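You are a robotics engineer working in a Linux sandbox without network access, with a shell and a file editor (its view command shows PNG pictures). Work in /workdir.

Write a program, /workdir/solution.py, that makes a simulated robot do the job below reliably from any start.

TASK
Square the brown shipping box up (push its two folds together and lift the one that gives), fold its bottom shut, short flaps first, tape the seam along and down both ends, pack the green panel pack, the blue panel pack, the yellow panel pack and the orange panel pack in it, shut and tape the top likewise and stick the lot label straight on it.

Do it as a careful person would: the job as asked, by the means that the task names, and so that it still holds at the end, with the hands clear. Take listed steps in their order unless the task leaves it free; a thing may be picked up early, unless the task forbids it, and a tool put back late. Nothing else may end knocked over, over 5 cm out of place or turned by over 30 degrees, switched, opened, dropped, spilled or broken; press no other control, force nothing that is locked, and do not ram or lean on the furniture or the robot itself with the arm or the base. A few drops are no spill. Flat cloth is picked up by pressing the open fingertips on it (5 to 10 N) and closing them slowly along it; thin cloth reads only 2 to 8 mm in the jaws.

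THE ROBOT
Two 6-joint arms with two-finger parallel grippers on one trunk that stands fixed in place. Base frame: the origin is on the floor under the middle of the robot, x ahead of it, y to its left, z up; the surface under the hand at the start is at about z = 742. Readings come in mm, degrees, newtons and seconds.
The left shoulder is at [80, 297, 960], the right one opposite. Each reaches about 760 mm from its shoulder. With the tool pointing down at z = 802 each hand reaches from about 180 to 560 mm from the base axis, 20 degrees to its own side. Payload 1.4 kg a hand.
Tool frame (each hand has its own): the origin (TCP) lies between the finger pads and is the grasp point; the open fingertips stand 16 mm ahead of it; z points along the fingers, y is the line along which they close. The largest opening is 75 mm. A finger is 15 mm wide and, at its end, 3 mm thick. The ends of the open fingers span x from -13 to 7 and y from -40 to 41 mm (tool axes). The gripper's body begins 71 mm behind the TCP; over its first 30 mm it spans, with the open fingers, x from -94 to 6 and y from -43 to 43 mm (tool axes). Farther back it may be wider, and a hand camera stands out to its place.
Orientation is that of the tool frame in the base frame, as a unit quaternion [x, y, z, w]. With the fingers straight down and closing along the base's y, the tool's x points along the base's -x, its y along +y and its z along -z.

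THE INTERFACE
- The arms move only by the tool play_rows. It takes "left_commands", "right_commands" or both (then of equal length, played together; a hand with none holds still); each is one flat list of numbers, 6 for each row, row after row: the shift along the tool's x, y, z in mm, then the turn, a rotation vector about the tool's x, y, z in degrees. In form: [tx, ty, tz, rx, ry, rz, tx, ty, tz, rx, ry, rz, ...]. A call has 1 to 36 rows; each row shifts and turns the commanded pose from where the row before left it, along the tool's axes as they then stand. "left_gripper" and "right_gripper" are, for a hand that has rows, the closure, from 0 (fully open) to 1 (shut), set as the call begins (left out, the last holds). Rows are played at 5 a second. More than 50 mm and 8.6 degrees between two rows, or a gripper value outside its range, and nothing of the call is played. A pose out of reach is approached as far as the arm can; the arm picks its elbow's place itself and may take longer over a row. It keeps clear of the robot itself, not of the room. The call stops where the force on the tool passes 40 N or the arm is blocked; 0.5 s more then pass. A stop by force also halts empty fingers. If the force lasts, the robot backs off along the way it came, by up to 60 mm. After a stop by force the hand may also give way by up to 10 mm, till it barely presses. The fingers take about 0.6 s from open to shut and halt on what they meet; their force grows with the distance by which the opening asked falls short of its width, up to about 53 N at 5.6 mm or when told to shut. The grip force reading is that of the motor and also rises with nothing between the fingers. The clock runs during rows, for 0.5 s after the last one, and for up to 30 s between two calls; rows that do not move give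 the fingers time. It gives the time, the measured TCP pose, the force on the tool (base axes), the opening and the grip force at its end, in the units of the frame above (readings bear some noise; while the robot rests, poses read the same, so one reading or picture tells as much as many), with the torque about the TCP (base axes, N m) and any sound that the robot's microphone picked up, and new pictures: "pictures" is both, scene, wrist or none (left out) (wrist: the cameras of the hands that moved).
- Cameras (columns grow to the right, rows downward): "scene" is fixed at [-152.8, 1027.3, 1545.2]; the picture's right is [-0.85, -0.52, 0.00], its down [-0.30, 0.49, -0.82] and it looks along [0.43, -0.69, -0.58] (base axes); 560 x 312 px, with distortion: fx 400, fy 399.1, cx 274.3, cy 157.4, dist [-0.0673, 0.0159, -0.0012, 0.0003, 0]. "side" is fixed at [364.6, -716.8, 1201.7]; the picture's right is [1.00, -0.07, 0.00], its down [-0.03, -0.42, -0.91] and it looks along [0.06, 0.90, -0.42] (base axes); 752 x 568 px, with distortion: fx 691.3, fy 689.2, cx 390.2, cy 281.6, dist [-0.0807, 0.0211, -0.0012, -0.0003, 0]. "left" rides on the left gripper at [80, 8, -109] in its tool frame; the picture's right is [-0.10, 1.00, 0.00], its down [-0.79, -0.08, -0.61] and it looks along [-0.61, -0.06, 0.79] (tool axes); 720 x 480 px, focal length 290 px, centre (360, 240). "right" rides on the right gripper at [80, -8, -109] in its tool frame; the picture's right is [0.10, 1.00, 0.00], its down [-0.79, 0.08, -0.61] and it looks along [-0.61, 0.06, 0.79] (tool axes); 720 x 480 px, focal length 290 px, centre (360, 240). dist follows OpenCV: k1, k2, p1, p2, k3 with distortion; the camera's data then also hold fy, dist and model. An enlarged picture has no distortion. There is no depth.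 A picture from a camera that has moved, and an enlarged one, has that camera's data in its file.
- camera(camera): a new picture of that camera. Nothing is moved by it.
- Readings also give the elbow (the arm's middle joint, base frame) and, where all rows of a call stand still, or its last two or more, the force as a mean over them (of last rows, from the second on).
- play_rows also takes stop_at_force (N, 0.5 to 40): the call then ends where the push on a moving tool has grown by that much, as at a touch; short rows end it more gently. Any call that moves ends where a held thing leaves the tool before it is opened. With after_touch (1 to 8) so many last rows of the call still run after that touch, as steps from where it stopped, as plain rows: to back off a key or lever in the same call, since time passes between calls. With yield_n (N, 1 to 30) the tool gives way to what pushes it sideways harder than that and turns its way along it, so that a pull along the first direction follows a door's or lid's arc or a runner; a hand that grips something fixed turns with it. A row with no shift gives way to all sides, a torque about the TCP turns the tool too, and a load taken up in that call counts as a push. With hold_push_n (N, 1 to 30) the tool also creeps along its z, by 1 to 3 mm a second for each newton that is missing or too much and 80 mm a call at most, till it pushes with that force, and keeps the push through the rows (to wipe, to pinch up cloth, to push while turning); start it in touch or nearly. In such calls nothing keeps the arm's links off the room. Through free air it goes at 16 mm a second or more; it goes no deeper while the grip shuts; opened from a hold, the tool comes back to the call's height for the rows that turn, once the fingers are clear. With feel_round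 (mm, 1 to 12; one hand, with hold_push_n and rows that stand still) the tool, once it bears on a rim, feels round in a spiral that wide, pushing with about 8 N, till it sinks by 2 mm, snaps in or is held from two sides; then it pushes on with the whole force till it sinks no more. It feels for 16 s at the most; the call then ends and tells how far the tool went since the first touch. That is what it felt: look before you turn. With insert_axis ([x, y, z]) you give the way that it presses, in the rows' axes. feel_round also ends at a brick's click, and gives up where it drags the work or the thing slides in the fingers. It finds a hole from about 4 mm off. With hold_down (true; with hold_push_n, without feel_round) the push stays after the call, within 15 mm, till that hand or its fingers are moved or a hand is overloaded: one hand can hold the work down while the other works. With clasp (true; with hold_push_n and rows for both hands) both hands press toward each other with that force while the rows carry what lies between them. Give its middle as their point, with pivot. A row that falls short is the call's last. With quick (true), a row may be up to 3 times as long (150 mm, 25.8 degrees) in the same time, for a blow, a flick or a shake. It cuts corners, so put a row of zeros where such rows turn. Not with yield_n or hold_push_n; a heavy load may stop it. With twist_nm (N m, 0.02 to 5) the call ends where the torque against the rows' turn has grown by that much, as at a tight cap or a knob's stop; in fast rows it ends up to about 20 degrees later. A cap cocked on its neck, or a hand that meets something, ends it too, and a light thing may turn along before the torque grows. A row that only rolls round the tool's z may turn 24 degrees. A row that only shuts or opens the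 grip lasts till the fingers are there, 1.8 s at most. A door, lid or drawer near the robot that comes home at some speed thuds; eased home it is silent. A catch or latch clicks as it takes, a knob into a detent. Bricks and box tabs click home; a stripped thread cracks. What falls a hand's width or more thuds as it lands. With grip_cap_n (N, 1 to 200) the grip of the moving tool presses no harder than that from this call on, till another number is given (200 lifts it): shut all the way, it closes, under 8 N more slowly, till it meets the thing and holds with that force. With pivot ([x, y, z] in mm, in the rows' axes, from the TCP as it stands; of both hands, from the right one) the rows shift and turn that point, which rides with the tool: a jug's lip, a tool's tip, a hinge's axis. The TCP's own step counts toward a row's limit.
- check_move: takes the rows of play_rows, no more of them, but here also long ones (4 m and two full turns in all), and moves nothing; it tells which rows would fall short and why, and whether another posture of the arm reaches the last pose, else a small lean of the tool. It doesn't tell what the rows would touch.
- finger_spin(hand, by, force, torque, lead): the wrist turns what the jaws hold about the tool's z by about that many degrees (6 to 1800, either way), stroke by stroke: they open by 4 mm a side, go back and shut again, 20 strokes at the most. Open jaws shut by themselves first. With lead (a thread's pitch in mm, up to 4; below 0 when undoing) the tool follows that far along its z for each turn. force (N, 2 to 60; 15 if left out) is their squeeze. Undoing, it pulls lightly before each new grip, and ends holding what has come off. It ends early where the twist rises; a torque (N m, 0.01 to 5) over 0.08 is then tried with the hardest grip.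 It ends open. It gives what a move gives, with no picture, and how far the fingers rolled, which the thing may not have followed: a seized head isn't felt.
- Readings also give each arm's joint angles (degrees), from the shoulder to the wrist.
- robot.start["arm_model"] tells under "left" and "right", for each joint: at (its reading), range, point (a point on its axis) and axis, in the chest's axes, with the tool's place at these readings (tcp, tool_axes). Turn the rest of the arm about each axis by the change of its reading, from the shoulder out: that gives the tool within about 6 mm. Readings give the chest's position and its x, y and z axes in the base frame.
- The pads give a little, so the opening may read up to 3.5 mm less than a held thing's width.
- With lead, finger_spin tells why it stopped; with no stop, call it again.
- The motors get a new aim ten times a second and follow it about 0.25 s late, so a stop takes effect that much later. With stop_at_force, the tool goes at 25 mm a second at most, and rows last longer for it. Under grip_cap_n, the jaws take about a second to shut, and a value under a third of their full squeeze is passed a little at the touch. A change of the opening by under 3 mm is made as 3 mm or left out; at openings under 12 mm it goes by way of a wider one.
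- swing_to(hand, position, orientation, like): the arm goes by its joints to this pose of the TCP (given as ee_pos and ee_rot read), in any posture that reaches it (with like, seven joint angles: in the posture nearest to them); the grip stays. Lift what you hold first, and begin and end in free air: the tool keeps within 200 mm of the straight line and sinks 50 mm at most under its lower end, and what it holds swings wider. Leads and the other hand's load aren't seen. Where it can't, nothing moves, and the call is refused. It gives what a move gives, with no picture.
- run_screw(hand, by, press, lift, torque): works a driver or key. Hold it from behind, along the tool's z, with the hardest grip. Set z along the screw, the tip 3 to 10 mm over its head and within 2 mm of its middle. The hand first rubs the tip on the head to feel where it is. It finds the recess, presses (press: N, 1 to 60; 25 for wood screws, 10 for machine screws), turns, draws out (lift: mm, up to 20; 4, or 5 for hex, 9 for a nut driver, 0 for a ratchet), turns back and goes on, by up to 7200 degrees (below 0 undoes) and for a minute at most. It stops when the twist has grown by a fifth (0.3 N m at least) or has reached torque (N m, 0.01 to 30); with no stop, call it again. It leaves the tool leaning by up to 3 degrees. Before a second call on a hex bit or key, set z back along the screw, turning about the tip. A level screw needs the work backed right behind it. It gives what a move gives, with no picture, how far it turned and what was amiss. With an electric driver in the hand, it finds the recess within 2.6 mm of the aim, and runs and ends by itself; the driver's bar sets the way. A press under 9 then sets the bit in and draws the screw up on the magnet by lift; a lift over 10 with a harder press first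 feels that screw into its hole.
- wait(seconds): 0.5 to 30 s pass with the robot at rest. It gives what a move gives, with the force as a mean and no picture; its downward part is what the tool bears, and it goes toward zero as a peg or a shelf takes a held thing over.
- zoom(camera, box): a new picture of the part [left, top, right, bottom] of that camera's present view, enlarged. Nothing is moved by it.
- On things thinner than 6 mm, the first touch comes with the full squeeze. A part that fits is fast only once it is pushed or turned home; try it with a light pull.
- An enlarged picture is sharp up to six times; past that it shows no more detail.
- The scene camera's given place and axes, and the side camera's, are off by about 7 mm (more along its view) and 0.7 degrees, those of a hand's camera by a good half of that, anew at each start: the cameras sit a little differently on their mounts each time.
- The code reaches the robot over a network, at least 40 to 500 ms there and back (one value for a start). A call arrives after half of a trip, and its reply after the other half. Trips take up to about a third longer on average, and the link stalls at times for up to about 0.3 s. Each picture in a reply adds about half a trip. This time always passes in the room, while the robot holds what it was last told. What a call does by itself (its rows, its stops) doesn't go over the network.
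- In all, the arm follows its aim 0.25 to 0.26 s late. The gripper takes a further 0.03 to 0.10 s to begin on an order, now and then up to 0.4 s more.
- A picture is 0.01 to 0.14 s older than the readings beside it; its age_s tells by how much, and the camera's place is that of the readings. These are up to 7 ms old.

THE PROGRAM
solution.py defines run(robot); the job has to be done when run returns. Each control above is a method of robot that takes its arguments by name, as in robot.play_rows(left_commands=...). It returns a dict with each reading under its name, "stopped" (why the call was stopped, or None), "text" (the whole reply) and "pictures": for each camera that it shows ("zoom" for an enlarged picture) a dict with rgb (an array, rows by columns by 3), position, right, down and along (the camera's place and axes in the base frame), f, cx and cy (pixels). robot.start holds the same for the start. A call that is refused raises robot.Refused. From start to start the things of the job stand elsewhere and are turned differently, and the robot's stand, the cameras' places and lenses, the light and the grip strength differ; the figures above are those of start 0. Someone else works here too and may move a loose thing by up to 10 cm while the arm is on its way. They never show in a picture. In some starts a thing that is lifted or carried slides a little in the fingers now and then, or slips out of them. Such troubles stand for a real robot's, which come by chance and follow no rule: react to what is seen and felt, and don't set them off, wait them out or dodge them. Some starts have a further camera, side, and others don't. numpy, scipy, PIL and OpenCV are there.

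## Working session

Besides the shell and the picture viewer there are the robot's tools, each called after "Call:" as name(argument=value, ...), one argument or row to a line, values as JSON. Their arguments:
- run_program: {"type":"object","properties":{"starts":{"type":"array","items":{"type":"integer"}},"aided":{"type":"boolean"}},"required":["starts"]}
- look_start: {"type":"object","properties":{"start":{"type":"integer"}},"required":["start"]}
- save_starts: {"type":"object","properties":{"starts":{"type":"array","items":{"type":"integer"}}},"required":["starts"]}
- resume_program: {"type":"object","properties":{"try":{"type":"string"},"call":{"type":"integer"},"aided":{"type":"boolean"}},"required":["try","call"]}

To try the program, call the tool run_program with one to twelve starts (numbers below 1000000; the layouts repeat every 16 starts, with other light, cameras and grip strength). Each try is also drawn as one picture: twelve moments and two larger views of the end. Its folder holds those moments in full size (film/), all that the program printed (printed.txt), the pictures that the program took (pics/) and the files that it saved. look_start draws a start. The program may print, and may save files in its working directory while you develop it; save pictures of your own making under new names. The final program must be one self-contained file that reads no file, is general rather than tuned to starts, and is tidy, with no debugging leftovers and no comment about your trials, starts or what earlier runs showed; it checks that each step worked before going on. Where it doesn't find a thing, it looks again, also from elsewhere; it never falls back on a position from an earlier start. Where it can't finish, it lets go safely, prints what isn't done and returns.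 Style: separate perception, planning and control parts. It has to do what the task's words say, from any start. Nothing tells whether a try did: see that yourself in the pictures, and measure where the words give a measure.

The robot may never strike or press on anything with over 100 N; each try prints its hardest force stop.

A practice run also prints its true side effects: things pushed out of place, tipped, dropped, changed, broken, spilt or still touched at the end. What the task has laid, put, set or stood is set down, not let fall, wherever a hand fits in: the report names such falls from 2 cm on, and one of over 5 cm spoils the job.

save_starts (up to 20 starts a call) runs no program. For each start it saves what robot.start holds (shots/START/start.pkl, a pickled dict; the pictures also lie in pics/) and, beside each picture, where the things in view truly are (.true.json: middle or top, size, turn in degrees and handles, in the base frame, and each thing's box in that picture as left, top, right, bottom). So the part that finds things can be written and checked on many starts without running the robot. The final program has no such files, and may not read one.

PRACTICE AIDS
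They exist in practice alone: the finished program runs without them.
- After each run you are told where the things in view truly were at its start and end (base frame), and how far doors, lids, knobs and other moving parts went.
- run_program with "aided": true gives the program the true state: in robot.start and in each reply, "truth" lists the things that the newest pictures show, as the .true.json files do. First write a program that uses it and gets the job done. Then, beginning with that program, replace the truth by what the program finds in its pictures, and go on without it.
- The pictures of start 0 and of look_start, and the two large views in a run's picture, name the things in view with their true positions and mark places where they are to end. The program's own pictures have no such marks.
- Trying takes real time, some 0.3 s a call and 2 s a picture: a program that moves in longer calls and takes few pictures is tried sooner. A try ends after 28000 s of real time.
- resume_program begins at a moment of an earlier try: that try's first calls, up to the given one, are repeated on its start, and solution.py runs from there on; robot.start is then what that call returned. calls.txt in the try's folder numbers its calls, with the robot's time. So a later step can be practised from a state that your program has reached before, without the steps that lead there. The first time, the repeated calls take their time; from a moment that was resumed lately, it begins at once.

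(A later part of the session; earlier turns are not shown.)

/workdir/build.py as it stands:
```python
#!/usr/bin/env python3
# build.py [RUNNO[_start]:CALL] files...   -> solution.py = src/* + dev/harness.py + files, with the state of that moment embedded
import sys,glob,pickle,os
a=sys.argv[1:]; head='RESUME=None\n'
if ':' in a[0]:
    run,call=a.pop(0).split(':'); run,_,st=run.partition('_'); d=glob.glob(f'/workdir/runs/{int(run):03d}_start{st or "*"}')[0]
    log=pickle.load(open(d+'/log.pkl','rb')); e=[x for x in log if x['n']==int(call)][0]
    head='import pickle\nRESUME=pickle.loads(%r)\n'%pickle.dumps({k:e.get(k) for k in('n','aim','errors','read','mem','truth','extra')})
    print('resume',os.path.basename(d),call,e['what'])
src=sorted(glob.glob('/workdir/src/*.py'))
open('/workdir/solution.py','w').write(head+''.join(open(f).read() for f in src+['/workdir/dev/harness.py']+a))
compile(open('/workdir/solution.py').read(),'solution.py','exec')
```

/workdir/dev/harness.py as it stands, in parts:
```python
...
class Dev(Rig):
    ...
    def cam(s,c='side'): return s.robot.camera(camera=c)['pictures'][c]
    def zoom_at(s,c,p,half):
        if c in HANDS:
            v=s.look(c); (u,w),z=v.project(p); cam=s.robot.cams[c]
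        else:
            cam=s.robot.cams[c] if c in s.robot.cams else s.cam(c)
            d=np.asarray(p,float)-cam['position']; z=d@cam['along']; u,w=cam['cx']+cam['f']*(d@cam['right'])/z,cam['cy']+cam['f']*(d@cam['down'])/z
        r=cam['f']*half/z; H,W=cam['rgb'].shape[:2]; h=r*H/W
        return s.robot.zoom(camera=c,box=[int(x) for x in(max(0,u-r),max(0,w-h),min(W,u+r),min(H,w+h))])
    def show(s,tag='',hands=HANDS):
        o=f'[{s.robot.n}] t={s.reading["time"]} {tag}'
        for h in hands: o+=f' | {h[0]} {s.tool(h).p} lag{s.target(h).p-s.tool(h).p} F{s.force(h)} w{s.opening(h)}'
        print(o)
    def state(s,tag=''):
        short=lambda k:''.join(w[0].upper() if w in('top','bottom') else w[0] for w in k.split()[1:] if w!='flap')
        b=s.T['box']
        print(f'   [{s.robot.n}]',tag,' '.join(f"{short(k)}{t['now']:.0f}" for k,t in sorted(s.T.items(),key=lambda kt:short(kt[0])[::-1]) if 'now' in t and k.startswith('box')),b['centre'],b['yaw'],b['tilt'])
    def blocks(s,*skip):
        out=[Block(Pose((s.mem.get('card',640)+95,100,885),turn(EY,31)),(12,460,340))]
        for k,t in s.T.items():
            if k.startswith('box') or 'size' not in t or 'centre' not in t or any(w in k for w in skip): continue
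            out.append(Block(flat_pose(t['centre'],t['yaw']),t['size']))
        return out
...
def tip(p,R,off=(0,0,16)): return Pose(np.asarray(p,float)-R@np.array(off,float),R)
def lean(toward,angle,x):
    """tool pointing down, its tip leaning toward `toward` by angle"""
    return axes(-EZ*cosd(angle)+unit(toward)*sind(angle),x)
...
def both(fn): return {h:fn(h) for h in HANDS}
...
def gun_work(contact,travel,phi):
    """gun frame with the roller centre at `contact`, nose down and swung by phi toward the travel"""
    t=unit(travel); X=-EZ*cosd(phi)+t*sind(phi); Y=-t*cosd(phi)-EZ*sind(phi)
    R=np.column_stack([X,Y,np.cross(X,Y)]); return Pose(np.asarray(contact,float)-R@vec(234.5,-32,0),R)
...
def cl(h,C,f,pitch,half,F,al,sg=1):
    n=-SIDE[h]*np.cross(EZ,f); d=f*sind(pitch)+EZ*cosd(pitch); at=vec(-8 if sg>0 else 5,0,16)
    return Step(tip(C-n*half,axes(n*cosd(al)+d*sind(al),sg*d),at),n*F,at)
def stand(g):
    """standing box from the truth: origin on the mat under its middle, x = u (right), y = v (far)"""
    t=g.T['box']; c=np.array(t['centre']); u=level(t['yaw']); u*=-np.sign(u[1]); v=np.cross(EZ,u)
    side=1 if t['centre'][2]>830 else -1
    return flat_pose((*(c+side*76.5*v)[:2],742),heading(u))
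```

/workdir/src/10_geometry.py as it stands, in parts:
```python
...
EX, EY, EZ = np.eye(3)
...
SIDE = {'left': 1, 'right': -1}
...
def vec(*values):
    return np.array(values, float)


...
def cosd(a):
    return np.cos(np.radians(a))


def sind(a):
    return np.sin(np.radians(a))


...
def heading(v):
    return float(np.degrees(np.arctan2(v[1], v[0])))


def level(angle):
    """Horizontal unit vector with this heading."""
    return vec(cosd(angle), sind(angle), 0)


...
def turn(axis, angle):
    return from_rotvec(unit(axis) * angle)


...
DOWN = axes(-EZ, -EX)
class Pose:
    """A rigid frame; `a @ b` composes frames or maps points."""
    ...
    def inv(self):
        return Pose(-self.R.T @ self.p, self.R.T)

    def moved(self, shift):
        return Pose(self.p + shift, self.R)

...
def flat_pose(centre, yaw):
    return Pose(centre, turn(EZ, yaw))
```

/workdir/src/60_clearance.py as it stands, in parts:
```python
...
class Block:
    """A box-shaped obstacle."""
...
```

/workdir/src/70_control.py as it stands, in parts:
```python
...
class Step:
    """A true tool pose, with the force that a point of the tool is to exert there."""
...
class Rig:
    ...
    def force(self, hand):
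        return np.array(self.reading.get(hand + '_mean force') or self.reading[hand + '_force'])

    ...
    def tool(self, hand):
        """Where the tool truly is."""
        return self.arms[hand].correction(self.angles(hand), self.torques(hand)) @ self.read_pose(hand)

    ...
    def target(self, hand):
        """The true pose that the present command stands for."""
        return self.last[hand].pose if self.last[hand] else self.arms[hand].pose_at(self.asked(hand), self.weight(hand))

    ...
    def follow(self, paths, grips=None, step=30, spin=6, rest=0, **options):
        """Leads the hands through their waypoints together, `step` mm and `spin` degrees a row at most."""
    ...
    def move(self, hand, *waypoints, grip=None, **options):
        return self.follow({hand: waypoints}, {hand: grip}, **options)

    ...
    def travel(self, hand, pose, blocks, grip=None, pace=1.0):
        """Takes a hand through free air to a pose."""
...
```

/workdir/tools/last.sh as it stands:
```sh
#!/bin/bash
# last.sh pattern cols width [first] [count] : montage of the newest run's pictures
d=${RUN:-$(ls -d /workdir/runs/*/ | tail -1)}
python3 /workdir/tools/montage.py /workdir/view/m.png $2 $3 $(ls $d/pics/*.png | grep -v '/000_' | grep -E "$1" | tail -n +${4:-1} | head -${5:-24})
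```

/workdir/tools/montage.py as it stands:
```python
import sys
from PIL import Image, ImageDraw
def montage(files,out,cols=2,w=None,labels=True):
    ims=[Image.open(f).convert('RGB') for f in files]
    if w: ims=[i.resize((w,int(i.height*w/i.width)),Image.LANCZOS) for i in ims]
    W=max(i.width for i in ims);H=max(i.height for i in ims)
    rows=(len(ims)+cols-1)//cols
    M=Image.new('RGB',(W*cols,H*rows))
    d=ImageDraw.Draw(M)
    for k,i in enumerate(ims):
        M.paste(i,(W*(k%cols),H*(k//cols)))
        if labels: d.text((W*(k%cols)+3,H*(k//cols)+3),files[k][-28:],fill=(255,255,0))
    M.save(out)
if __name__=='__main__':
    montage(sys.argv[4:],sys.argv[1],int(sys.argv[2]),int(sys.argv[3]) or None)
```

```bash
cd /workdir
cat > dev/e19.py <<'E'
def main(g):
    held=Pose((45,-1,0),turn(EZ,180)@DOWN); roller=held.inv()@vec(234.5,-32,0)
    B=stand(g); u,v=B.R[:,0],B.R[:,1]; t=-u; print(B.p,heading(u))
    box=Block(flat_pose(B.p+EZ*125,heading(u)),(235,165,250))
    W=lambda s,z,phi,push=(0,0,0): Step(gun_work(B.p*(1,1,0)+t*s+EZ*z,t,phi)@held,push,roller)
    L=lambda d,F=0: cl('left',B.p+EZ*150,v,170,113+d,F,18,1)
    def rep(tag,z):
        T=g.tool('right'); G=T@held.inv(); r=T@roller-B.p*(1,1,0)
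        g.zoom_at('side',B.p*(1,1,0)+u*115+EZ*z,110)
        print(f'[{g.robot.n}]',tag,'roller s,lat,z',vec(r@t,r@v,r[2]),'phi',round(np.degrees(np.arcsin(G.R[:,0]@t)),1),'F',g.force('right'),g.force('left'),[k for k in g.T if 'tape' in k and 'gun' not in k]); g.state()
    g.travel('left',L(25).pose,g.blocks('gun')+[box],grip=0); g.move('left',L(0),step=8)
    g.travel('right',W(-160,860,20).pose,g.blocks('gun')+[box]); rep('near',860)
    for F in (3,7):
        g.follow({'right':[W(-125,850,20),W(-125,850,20,t*F)],'left':[L(0),L(0,F)]},step=6,rest=4); rep(f'press {F}',860)
        g.move('right',W(-125,900,20,t*F),step=6,rest=2); rep('up',870)
        g.follow({'right':[W(-125,900,20),W(-145,905,20)],'left':[L(0)]},step=6,rest=2); rep('off',870)
        g.move('right',W(-145,850,20),step=10)
E
./build.py 36:98 dev/e19.py; tools/dry.py 128 | grep -E 'UNR|EXC|dry|^\[ *-?[0-9]+\.'
```

```text
resume 036_start0 98 camera
[394.7   7.2 742. ] -49.00000000000001
  UNREACH left 17 18 [300.1 131.2 873.1] [ 25.8 -14.4 175.3 -47.9  70.  -12.8] -0.3
dry time 251
```

Call:
resume_program(
  try="036_start0",
  call=98,
  aided=true,
)

```text
start 0: the program ran to its end; ended at 252 s after 19 calls; force stops 0; side effects: lot gun is still touched; picture: runs/037_start0/film.png
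truly, at the start (base frame, mm): brown shipping box middle [430.0, 105.0, 744.0], turned -94.0 degrees; green panel pack middle [298.0, 418.0, 760.0], turned -43.0 degrees; brown shipping box inside top [385.0, 108.0, 820.0], turned -94.0 degrees; blue panel pack middle [335.0, 299.0, 760.0], turned 27.0 degrees; yellow panel pack middle [322.0, -218.0, 761.0], turned -16.0 degrees; orange panel pack middle [494.0, -202.0, 760.0], turned 10.0 degrees; lot label middle [397.0, 425.0, 815.0], turned -84.0 degrees; brown shipping box back bottom flap middle [330.0, -38.0, 753.0], turned to 0.0 degrees (shut 90.0, open 0.0); brown shipping box right bottom flap middle [331.0, -73.0, 746.0], turned to -0.0 degrees (shut 90.0, open 0.0); brown shipping box back wall middle [418.0, -45.0, 753.0], turned to 178.0 degrees (shut 90.0, open 0.0); brown shipping box right wall middle [415.0, -80.0, 746.0], turned to 2.0 degrees (shut 90.0, open 0.0); brown shipping box front bottom flap middle [341.0, 112.0, 744.0], turned to 0.0 degrees (shut 90.0, open 0.0); brown shipping box left bottom flap middle [348.0, 147.0, 750.0], turned to 0.0 degrees (shut 90.0, open 0.0); brown shipping box left wall middle [433.0, 140.0, 750.0], turned to 2.0 degrees (shut 90.0, open 0.0); brown shipping box back top flap middle [507.0, -52.0, 753.0], turned to 0.0 degrees (shut 90.0, open 0.0); label feeder middle [434.0, 429.0, 777.0], turned -84.0 degrees
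truly, at the end (base frame, mm): brown shipping box middle [334.0, -46.0, 868.0], turned -46.0 degrees; green panel pack middle [298.0, 418.0, 760.0], turned -43.0 degrees; blue panel pack middle [335.0, 299.0, 760.0], turned 27.0 degrees; yellow panel pack middle [322.0, -218.0, 761.0], turned -16.0 degrees; orange panel pack middle [494.0, -202.0, 760.0], turned 10.0 degrees; lot label middle [397.0, 425.0, 815.0], turned -84.0 degrees; brown shipping box left wall middle [315.0, 86.0, 868.0], turned to 87.4 degrees (shut 90.0, open 0.0); brown shipping box left bottom flap middle [337.0, 60.0, 932.0], turned to 63.5 degrees (shut 90.0, open 0.0); red tape gun middle [551.0, -170.0, 976.0], turned 126.0 degrees; brown shipping box left top flap middle [315.0, 86.0, 783.0], turned to 0.1 degrees (shut 90.0, open 0.0); brown shipping box back wall middle [450.0, 56.0, 868.0], turned to 92.6 degrees (shut 90.0, open 0.0); brown shipping box back bottom flap middle [449.0, 56.0, 957.0], turned to 0.6 degrees (shut 90.0, open 0.0); brown shipping box front bottom flap middle [335.0, -45.0, 957.0], turned to 0.6 degrees (shut 90.0, open 0.0); brown shipping box right bottom flap middle [447.0, -50.0, 931.0], turned to 64.7 degrees (shut 90.0, open 0.0); brown shipping box back top flap middle [446.0, 52.0, 779.0], turned to 8.3 degrees (shut 90.0, open 0.0); brown shipping box front top flap middle [331.0, -49.0, 780.0], turned to -6.5 degrees (shut 90.0, open 0.0)
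truly, parts that move: brown shipping box back bottom flap turns from 90 (shut) to 0 (open) degrees: 0 at the start, -0.7 to 6.3 on the way, 0.6 at the end; brown shipping box right bottom flap turns from 90 (shut) to 0 (open) degrees: -0 at the start, -0 to 71.9 on the way, 64.7 at the end; brown shipping box back wall turns from 90 (shut) to 0 (open) degrees: 178 at the start, 90.1 to 178 on the way, 92.6 at the end; brown shipping box right wall turns from 90 (shut) to 0 (open) degrees: 2 at the start, 2 to 89.9 on the way, 87.4 at the end; brown shipping box front bottom flap turns from 90 (shut) to 0 (open) degrees: 0 at the start, -0.5 to 6.4 on the way, 0.6 at the end; brown shipping box left bottom flap turns from 90 (shut) to 0 (open) degrees: 0 at the start, 0 to 69.7 on the way, 63.5 at the end; brown shipping box left wall turns from 90 (shut) to 0 (open) degrees: 2 at the start, 2 to 89.9 on the way, 87.4 at the end; brown shipping box back top flap turns from 90 (shut) to 0 (open) degrees: 0 at the start, 0 to 19.6 on the way, 8.3 at the end
[394.7   7.2 742. ] -49.00000000000001
  UNREACH left 17 18 [300.1 131.2 873.1] [ 25.8 -14.4 175.3 -47.9  70.  -12.8] -0.3
[103] near roller s,lat,z [-162.7    1.1  859.4] phi 19.7 F [-1.9  0.5 -3.5] [ 0.1  0.7 -0.1] []
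   [103]  bB1 fB1 lB64 rB65 bT8 fT-7 lT0 rT-0 bw91 lw89 rw89 [337.0, -43.0, 868.0] -49.0 90
[105] press 3 roller s,lat,z [-124.1    0.6  849.5] phi 19.6 F [ 3.2 -2.3 -4.1] [-1.6  2.6 -0.5] []
   [105]  bB1 fB1 lB64 rB65 bT8 fT-7 lT0 rT-0 bw92 lw88 rw88 [333.0, -45.0, 868.0] -46.0 90
[107] up roller s,lat,z [-124.2   -0.9  894.6] phi 19.6 F [ 2.5 -2.4 -5.5] [-1.7  2.4 -0.3] []
   [107]  bB1 fB1 lB64 rB65 bT8 fT-7 lT0 rT-0 bw92 lw88 rw88 [333.0, -46.0, 868.0] -46.0 90
[109] off roller s,lat,z [-144.6    1.3  905.6] phi 19.1 F [-1.8  0.1 -4.3] [-0.6 -0.1  0.4] []
   [109]  bB1 fB1 lB64 rB65 bT8 fT-7 lT0 rT-0 bw92 lw88 rw88 [334.0, -46.0, 868.0] -46.0 90
[112] press 7 roller s,lat,z [-124.6    2.5  849.9] phi 19.5 F [ 5.5 -5.  -3.8] [-4.7  4.3  0. ] []
   [112]  bB1 fB1 lB64 rB65 bT8 fT-7 lT0 rT-0 bw93 lw87 rw87 [334.0, -46.0, 869.0] -46.0 90
[114] up roller s,lat,z [-123.5   -1.8  892.2] phi 20.0 F [ 4.3 -5.2 -5.7] [-4.9  5.  -0.7] []
   [114]  bB1 fB1 lB64 rB65 bT8 fT-7 lT0 rT-0 bw93 lw87 rw87 [334.0, -46.0, 873.0] -46.0 90
[116] off roller s,lat,z [-144.2    3.   905.5] phi 19.2 F [-1.8  0.6 -4.5] [ 0.6 -0.2 -0.1] []
   [116]  bB1 fB1 lB64 rB65 bT8 fT-6 lT0 rT-0 bw93 lw87 rw87 [334.0, -46.0, 868.0] -46.0 90
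```

```bash
cd /workdir && tools/last.sh 'zoom' 4 460
```

```text
(no output)
```

View /workdir/view/m.png

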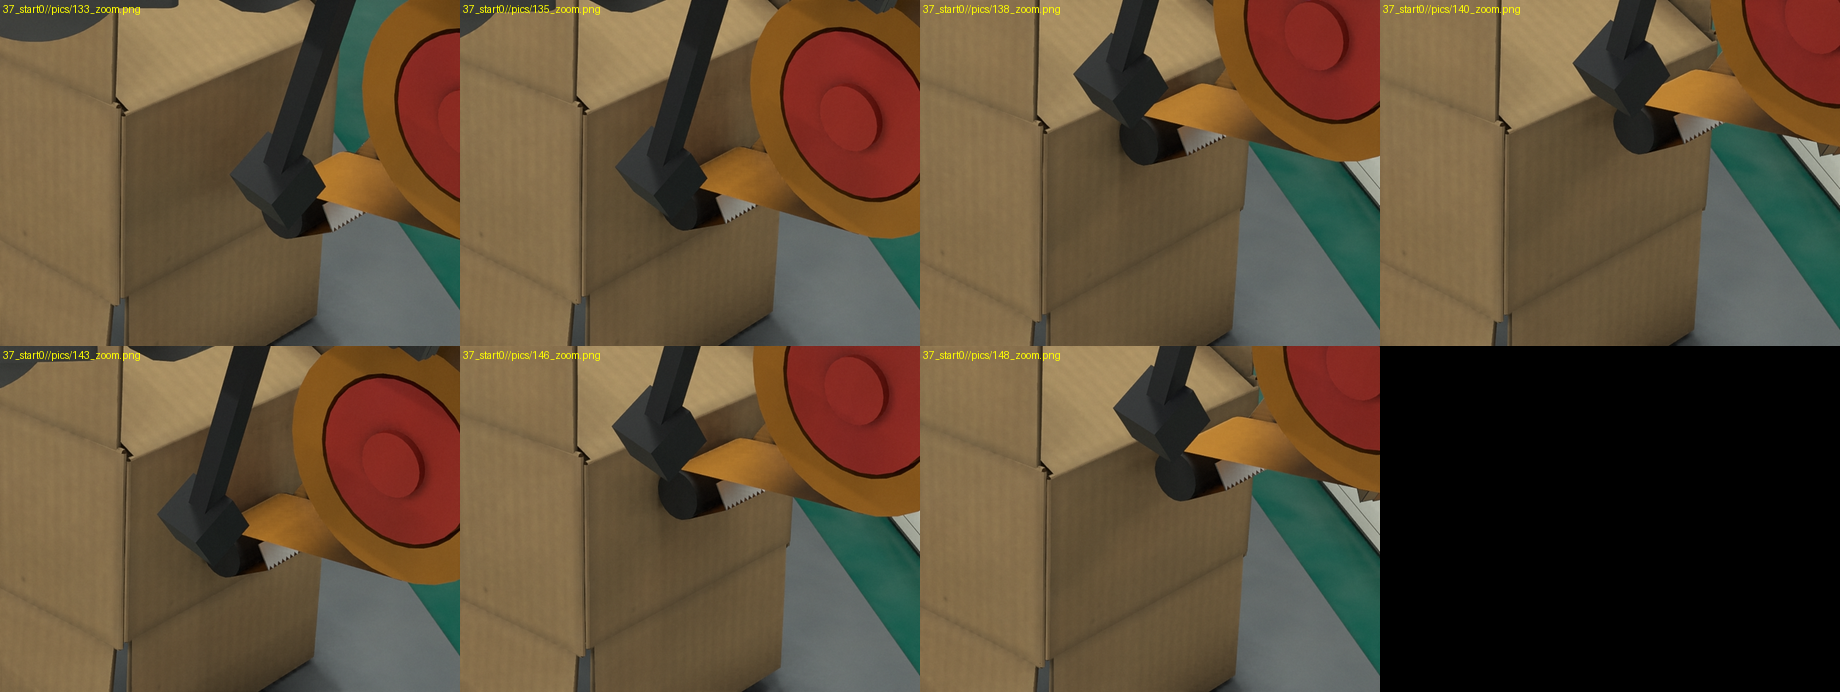

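```bash
cd /workdir && cat >> dev/harness.py <<'E'
def truebox(g):
    g.cam(); T=g.T; c=(np.array(T['box left wall']['centre'])+T['box right wall']['centre'])/2
    u=level(T['box']['yaw']); u*=-np.sign(u[1]); return flat_pose((c[0],c[1],c[2]+51),heading(u))
def straddle(B,h,a,theta=0,p=17,r=45,dz=0,F=0,lam=70,w=30):
    """inner fingertip on the short flap at angle a, fingers astride the far long flap, rolled by theta"""
    u,v=B.R[:,0],B.R[:,1]; n=SIDE[h]*u
    R=turn(u,theta)@lean(n,lam,-n); at=vec(5,-np.sign(R[:,1]@turn(u,theta)@v)*(w/2+1.5),16)
    P=B.p-n*111.5+v*(76.5-p)+EZ*(dz-4)+r*(EZ*cosd(a)+n*sind(a))+2*(EZ*sind(a)-n*cosd(a))
    return Step(tip(P,R,at),F*(n*cosd(a)-EZ*sind(a)),at)
def longflap(B,h,a,r=58,F=0,s=0):
    u,v=B.R[:,0],B.R[:,1]; n=SIDE[h]*u; w=-SIDE[h]*v; at=vec(5,0,16); m=w*cosd(a)-EZ*sind(a)
    return Step(tip(B.p-w*76.5-n*s+r*(EZ*cosd(a)+w*sind(a))-m*(2+5*cosd(a)),lean(n,52,-n),at),F*m,at)
E
cat > dev/e20.py <<'E'
def main(g):
    B=truebox(g); u,v=B.R[:,0],B.R[:,1]; print(B.p,heading(u))
    g.follow(both(lambda h:[cl(h,B.p-EZ*30,v,185,150,0,20),straddle(B,h,-35,r=55)]),both(lambda h:.6))
    g.follow(both(lambda h:[straddle(B,h,a,F=np.clip(a/20,0,4.5)) for a in range(-10,101,10)]),step=10,rest=1); g.cam(); g.state('short'); g.show()
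    for ths in ((10,20,30),(40,50),(60,70,75)):
        g.follow(both(lambda h:[straddle(B,h,100,th,17+th*.25,dz=max(0,th-25)*.35,F=4.5-max(0,th-30)/12) for th in ths]),step=10,rest=1); g.cam(); g.state(f'th {ths[-1]}'); g.show()
    g.follow(both(lambda h:[straddle(B,h,100,60,30,dz=14),straddle(B,h,100,60,30,dz=14).pose.moved(-SIDE[h]*u*70+EZ*10)]),step=12); g.cam(); g.state('out')
    B=truebox(g); u,v=B.R[:,0],B.R[:,1]; print(B.p,heading(u))
    g.follow(both(lambda h:[g.target(h).moved(EZ*70-SIDE[h]*u*20)]),both(lambda h:1))
    A={'left':lambda s:25+65*s,'right':lambda s:-10+100*s}
    g.follow(both(lambda h:[longflap(B,h,A[h](0)-10,115,s=60),longflap(B,h,A[h](0)-10,100),longflap(B,h,A[h](0)-10)])); g.cam(); g.state('ready')
    for ss in ((0,.1,.2,.3,.4),(.5,.6,.7,.8,.9,1)):
        g.follow(both(lambda h:[longflap(B,h,A[h](s),F=5*s) for s in ss]),step=8,rest=1); g.cam(); g.state(f's {ss[-1]}'); g.show()
    g.follow(both(lambda h:[longflap(B,h,a,F=max(0,a-48)/9) for a in range(80,29,-10)]+[longflap(B,h,30,110,s=40)]),step=10); g.cam(); g.state('released')
E
./build.py 33:38 dev/e20.py; tools/dry.py 128 | grep -E 'UNR|EXC|dry|^\[ *-?[0-9]+\.'
```

```text
resume 033_start0 38 camera
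[397.5   1.5 919. ] -88.0
[397.5   1.5 919. ] -88.0
dry time 105
```

```bash
cd /workdir && wc -l src/*.py dev/harness.py && cat dev/e20.py
```

```text
  117 src/10_geometry.py
   98 src/20_arm.py
   51 src/30_view.py
  189 src/40_calibration.py
  113 src/60_clearance.py
  177 src/70_control.py
  131 dev/harness.py
  876 total
def main(g):
    B=truebox(g); u,v=B.R[:,0],B.R[:,1]; print(B.p,heading(u))
    g.follow(both(lambda h:[cl(h,B.p-EZ*30,v,185,150,0,20),straddle(B,h,-35,r=55)]),both(lambda h:.6))
    g.follow(both(lambda h:[straddle(B,h,a,F=np.clip(a/20,0,4.5)) for a in range(-10,101,10)]),step=10,rest=1); g.cam(); g.state('short'); g.show()
    for ths in ((10,20,30),(40,50),(60,70,75)):
        g.follow(both(lambda h:[straddle(B,h,100,th,17+th*.25,dz=max(0,th-25)*.35,F=4.5-max(0,th-30)/12) for th in ths]),step=10,rest=1); g.cam(); g.state(f'th {ths[-1]}'); g.show()
    g.follow(both(lambda h:[straddle(B,h,100,60,30,dz=14),straddle(B,h,100,60,30,dz=14).pose.moved(-SIDE[h]*u*70+EZ*10)]),step=12); g.cam(); g.state('out')
    B=truebox(g); u,v=B.R[:,0],B.R[:,1]; print(B.p,heading(u))
    g.follow(both(lambda h:[g.target(h).moved(EZ*70-SIDE[h]*u*20)]),both(lambda h:1))
    A={'left':lambda s:25+65*s,'right':lambda s:-10+100*s}
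    g.follow(both(lambda h:[longflap(B,h,A[h](0)-10,115,s=60),longflap(B,h,A[h](0)-10,100),longflap(B,h,A[h](0)-10)])); g.cam(); g.state('ready')
    for ss in ((0,.1,.2,.3,.4),(.5,.6,.7,.8,.9,1)):
        g.follow(both(lambda h:[longflap(B,h,A[h](s),F=5*s) for s in ss]),step=8,rest=1); g.cam(); g.state(f's {ss[-1]}'); g.show()
    g.follow(both(lambda h:[longflap(B,h,a,F=max(0,a-48)/9) for a in range(80,29,-10)]+[longflap(B,h,30,110,s=40)]),step=10); g.cam(); g.state('released')
```

```bash
cd /workdir && cat dev/harness.py && cat build.py
```

```text
# ---------------------------------------------------------------- development harness
import pickle, time, traceback
np.set_printoptions(precision=1, suppress=True, linewidth=200)
KNOWN={0:{'left':[0.41,-0.23,-0.07,-4.66,1.24,-3.95,-18.8,-5.4,1.0,-1.3,-5.22,1.44,-0.39,0.32,0.19],
          'right':[0.46,-0.13,-0.35,3.17,1.71,-2.48,10.6,2.4,-3.6,3.74,-1.21,0.7,0.34,0.01,0]}}
class Spy:
    def __init__(s,robot):
        s.r=robot; s.start=robot.start; s.n=0; s.log=[]; s.truth={}; s.cams={}; s.mem={}; s.rig=None; s.pics=True
        if RESUME: s.n=RESUME['n']; s.truth=RESUME['truth']; s.mem=pickle.loads(RESUME['mem'])
        s.note(robot.start,'start',{})
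    def note(s,r,what,kw):
        for t in r.get('truth') or []: s.truth[t['name'].replace('brown shipping ','')]=t
        s.cams.update(r.get('pictures') or {})
        e={k:v for k,v in r.items() if k!='truth'}; e.update(n=s.n,what=what,truth=dict(s.truth),args={k:v for k,v in kw.items() if 'commands' not in k})
        if not s.pics: e.pop('pictures',None)
        s.log.append(e)
    def snap(s):
        if s.rig:
            g=s.rig; s.log[-1].update(aim={h:(p.p,p.R) for h,p in g.aim.items()},errors={h:a.errors.copy() for h,a in g.arms.items()},
                read={k:v for k,v in g.reading.items() if k not in('pictures','truth')},mem=pickle.dumps(s.mem),
                extra=({h:l and (l.pose.p,l.pose.R,l.push,l.at) for h,l in g.last.items()},{h:l and (l.weight,l.centre,l.spheres) for h,l in g.loads.items()}))
    def __getattr__(s,name):
        def f(**kw):
            s.snap(); r=getattr(s.r,name)(**kw); s.n+=1; s.note(r,name,kw)
            if r.get('stopped'): print('  STOP',s.n,r['stopped'][:110])
            m=re.search(r'[^.\n]*\b(sound|heard|click|thud|crack|rasp|tear)[^.\n]*',r.get('text',''),re.I)
            if m: print('  SOUND',s.n,m.group(0)[:120])
            return r
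        return f
    def save(s): s.snap(); pickle.dump(s.log,open('log.pkl','wb'))
class Dev(Rig):
    def __init__(s,spy):
        if RESUME: spy.start=RESUME['read']
        Rig.__init__(s,spy); spy.rig=s; s.T=spy.truth; s.mem=spy.mem
        if RESUME:
            s.aim={h:Pose(*p) for h,p in RESUME['aim'].items()}
            for h in HANDS: s.arms[h].errors=np.array(RESUME['errors'][h])
            if RESUME.get('extra'):
                s.last={h:l and Step(Pose(*l[:2]),*l[2:]) for h,l in RESUME['extra'][0].items()}; s.loads={h:l and Load(*l) for h,l in RESUME['extra'][1].items()}
    def known(s,k=0):
        for h in HANDS: s.arms[h].errors=np.array(KNOWN[k][h],float)
    def play(s,commands,grips=None,**o):
        for h,ps in commands.items():
            qs=[s.arms[h].inverse(p) for p in ps]
            ms=[min((q-JOINT_RANGE[:,0]).min(),(JOINT_RANGE[:,1]-q).min(),sp/2) for q,sp in qs]; k=int(np.argmin(ms))
            if ms[k]<0: print('  UNREACH',h,k,len(ps),ps[k].p,qs[k][0],round(ms[k],1))
            if ms[k]<-4 and type(s.robot.r).__name__!='Mock': raise Failure('unreachable')
        return Rig.play(s,commands,grips,**o)
    def jump(s,grips=None,**routes):
        return s.sweep({h:[s.angles_for(h,p)[0] for p in (r if isinstance(r,(list,tuple)) else [r])] for h,r in routes.items()},grips)
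    def cam(s,c='side'): return s.robot.camera(camera=c)['pictures'][c]
    def zoom_at(s,c,p,half):
        if c in HANDS:
            v=s.look(c); (u,w),z=v.project(p); cam=s.robot.cams[c]
        else:
            cam=s.robot.cams[c] if c in s.robot.cams else s.cam(c)
            d=np.asarray(p,float)-cam['position']; z=d@cam['along']; u,w=cam['cx']+cam['f']*(d@cam['right'])/z,cam['cy']+cam['f']*(d@cam['down'])/z
        r=cam['f']*half/z; H,W=cam['rgb'].shape[:2]; h=r*H/W
        return s.robot.zoom(camera=c,box=[int(x) for x in(max(0,u-r),max(0,w-h),min(W,u+r),min(H,w+h))])
    def show(s,tag='',hands=HANDS):
        o=f'[{s.robot.n}] t={s.reading["time"]} {tag}'
        for h in hands: o+=f' | {h[0]} {s.tool(h).p} lag{s.target(h).p-s.tool(h).p} F{s.force(h)} w{s.opening(h)}'
        print(o)
    def state(s,tag=''):
        short=lambda k:''.join(w[0].upper() if w in('top','bottom') else w[0] for w in k.split()[1:] if w!='flap')
        b=s.T['box']
        print(f'   [{s.robot.n}]',tag,' '.join(f"{short(k)}{t['now']:.0f}" for k,t in sorted(s.T.items(),key=lambda kt:short(kt[0])[::-1]) if 'now' in t and k.startswith('box')),b['centre'],b['yaw'],b['tilt'])
    def blocks(s,*skip):
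        out=[Block(Pose((s.mem.get('card',640)+95,100,885),turn(EY,31)),(12,460,340))]
        for k,t in s.T.items():
            if k.startswith('box') or 'size' not in t or 'centre' not in t or any(w in k for w in skip): continue
            out.append(Block(flat_pose(t['centre'],t['yaw']),t['size']))
        return out
    def flat(s):
        t=s.T['box']; return flat_pose((*t['centre'][:2],742),t['yaw'])
def tip(p,R,off=(0,0,16)): return Pose(np.asarray(p,float)-R@np.array(off,float),R)
def lean(toward,angle,x):
    """tool pointing down, its tip leaning toward `toward` by angle"""
    return axes(-EZ*cosd(angle)+unit(toward)*sind(angle),x)
def run(robot):
    spy=Spy(robot)
    try: main(Dev(spy))
    except Exception as e: print('EXC',repr(e),[f'{f.name}:{f.lineno}' for f in traceback.extract_tb(e.__traceback__)][-5:])
    finally: spy.save()
def clasp(h,C,f,pitch,al=30,half=110,sg=1):
    a=np.cross(EZ,f); n=-SIDE[h]*a; d=f*sind(pitch)+EZ*cosd(pitch)
    return tip(C-n*half,axes(n*cosd(al)+d*sind(al),sg*d),(-10 if sg>0 else 5,0,16))
def both(fn): return {h:fn(h) for h in HANDS}
def calibrate(g):
    unknown=[Block(Pose((615,0,885),turn(EY,31)),(12,1460,340)),Block(Pose((500,0,790)),(700,1400,100))]
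    P=np.array(CALIBRATION_POSTURES,float); views=[]
    for h in sorted(HANDS,key=lambda h:-SIDE[h]*g.tool(h).p[1]): g.travel(h,g.arms[h].forward(P[0]),unknown,grip=0)
    for q in P:
        g.sweep({h:[q] for h in HANDS}); g.play({h:[g.aim[h]] for h in HANDS},pictures='wrist')
        views+=[View(g.reading['pictures'][h],g.arms[h],g.angles(h),75) for h in HANDS]
    t=time.process_time(); pts,ok=calibrate_arms(g.arms,views)
    print('cal',ok,len(pts),round(time.process_time()-t,1))
    for h in HANDS: print(h,np.round(g.arms[h].errors,2).tolist())
    return pts
def gun_pose(t): return flat_pose(t['handles'][0],t['yaw'])
def gun_work(contact,travel,phi):
    """gun frame with the roller centre at `contact`, nose down and swung by phi toward the travel"""
    t=unit(travel); X=-EZ*cosd(phi)+t*sind(phi); Y=-t*cosd(phi)-EZ*sind(phi)
    R=np.column_stack([X,Y,np.cross(X,Y)]); return Pose(np.asarray(contact,float)-R@vec(234.5,-32,0),R)
def gunrep(g,tag,held):
    t=g.T.get('red tape gun',dict(centre=0,yaw=0,tilt=0)); G=g.tool('right')@held.inv()
    print(f'   [{g.robot.n}]',tag,'gun',t['centre'],t['yaw'],t['tilt'],t.get('handles'),'expected',G@(93,18,0),G.p,[k for k in g.T if 'tape' in k and 'gun' not in k])
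def gun_load(held):
    sp=np.array([(x,0,0,18) for x in(-35,-5,25,55)]+[(131+30*cosd(a),26+30*sind(a),z,24) for a in range(0,360,60) for z in(-8,8)]+[(x,y,z,16) for x,y in((200,-10),(232,-28)) for z in(-16,0,16)],float)
    sp[:,:3]=held.inv()@sp[:,:3]
    return Load(4.4,held.inv()@(102,15,-2),sp)
def cl(h,C,f,pitch,half,F,al,sg=1):
    n=-SIDE[h]*np.cross(EZ,f); d=f*sind(pitch)+EZ*cosd(pitch); at=vec(-8 if sg>0 else 5,0,16)
    return Step(tip(C-n*half,axes(n*cosd(al)+d*sind(al),sg*d),at),n*F,at)
def stand(g):
    """standing box from the truth: origin on the mat under its middle, x = u (right), y = v (far)"""
    t=g.T['box']; c=np.array(t['centre']); u=level(t['yaw']); u*=-np.sign(u[1]); v=np.cross(EZ,u)
    side=1 if t['centre'][2]>830 else -1
    return flat_pose((*(c+side*76.5*v)[:2],742),heading(u))
def truebox(g):
    g.cam(); T=g.T; c=(np.array(T['box left wall']['centre'])+T['box right wall']['centre'])/2
    u=level(T['box']['yaw']); u*=-np.sign(u[1]); return flat_pose((c[0],c[1],c[2]+51),heading(u))
def straddle(B,h,a,theta=0,p=17,r=45,dz=0,F=0,lam=70,w=30):
    """inner fingertip on the short flap at angle a, fingers astride the far long flap, rolled by theta"""
    u,v=B.R[:,0],B.R[:,1]; n=SIDE[h]*u
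    R=turn(u,theta)@lean(n,lam,-n); at=vec(5,-np.sign(R[:,1]@turn(u,theta)@v)*(w/2+1.5),16)
    P=B.p-n*111.5+v*(76.5-p)+EZ*(dz-4)+r*(EZ*cosd(a)+n*sind(a))+2*(EZ*sind(a)-n*cosd(a))
    return Step(tip(P,R,at),F*(n*cosd(a)-EZ*sind(a)),at)
def longflap(B,h,a,r=58,F=0,s=0):
    u,v=B.R[:,0],B.R[:,1]; n=SIDE[h]*u; w=-SIDE[h]*v; at=vec(5,0,16); m=w*cosd(a)-EZ*sind(a)
    return Step(tip(B.p-w*76.5-n*s+r*(EZ*cosd(a)+w*sind(a))-m*(2+5*cosd(a)),lean(n,52,-n),at),F*m,at)
#!/usr/bin/env python3
# build.py [RUNNO[_start]:CALL] files...   -> solution.py = src/* + dev/harness.py + files, with the state of that moment embedded
import sys,glob,pickle,os
a=sys.argv[1:]; head='RESUME=None\n'
if ':' in a[0]:
    run,call=a.pop(0).split(':'); run,_,st=run.partition('_'); d=glob.glob(f'/workdir/runs/{int(run):03d}_start{st or "*"}')[0]
    log=pickle.load(open(d+'/log.pkl','rb')); e=[x for x in log if x['n']==int(call)][0]
    head='import pickle\nRESUME=pickle.loads(%r)\n'%pickle.dumps({k:e.get(k) for k in('n','aim','errors','read','mem','truth','extra')})
    print('resume',os.path.basename(d),call,e['what'])
src=sorted(glob.glob('/workdir/src/*.py'))
open('/workdir/solution.py','w').write(head+''.join(open(f).read() for f in src+['/workdir/dev/harness.py']+a))
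compile(open('/workdir/solution.py').read(),'solution.py','exec')
```

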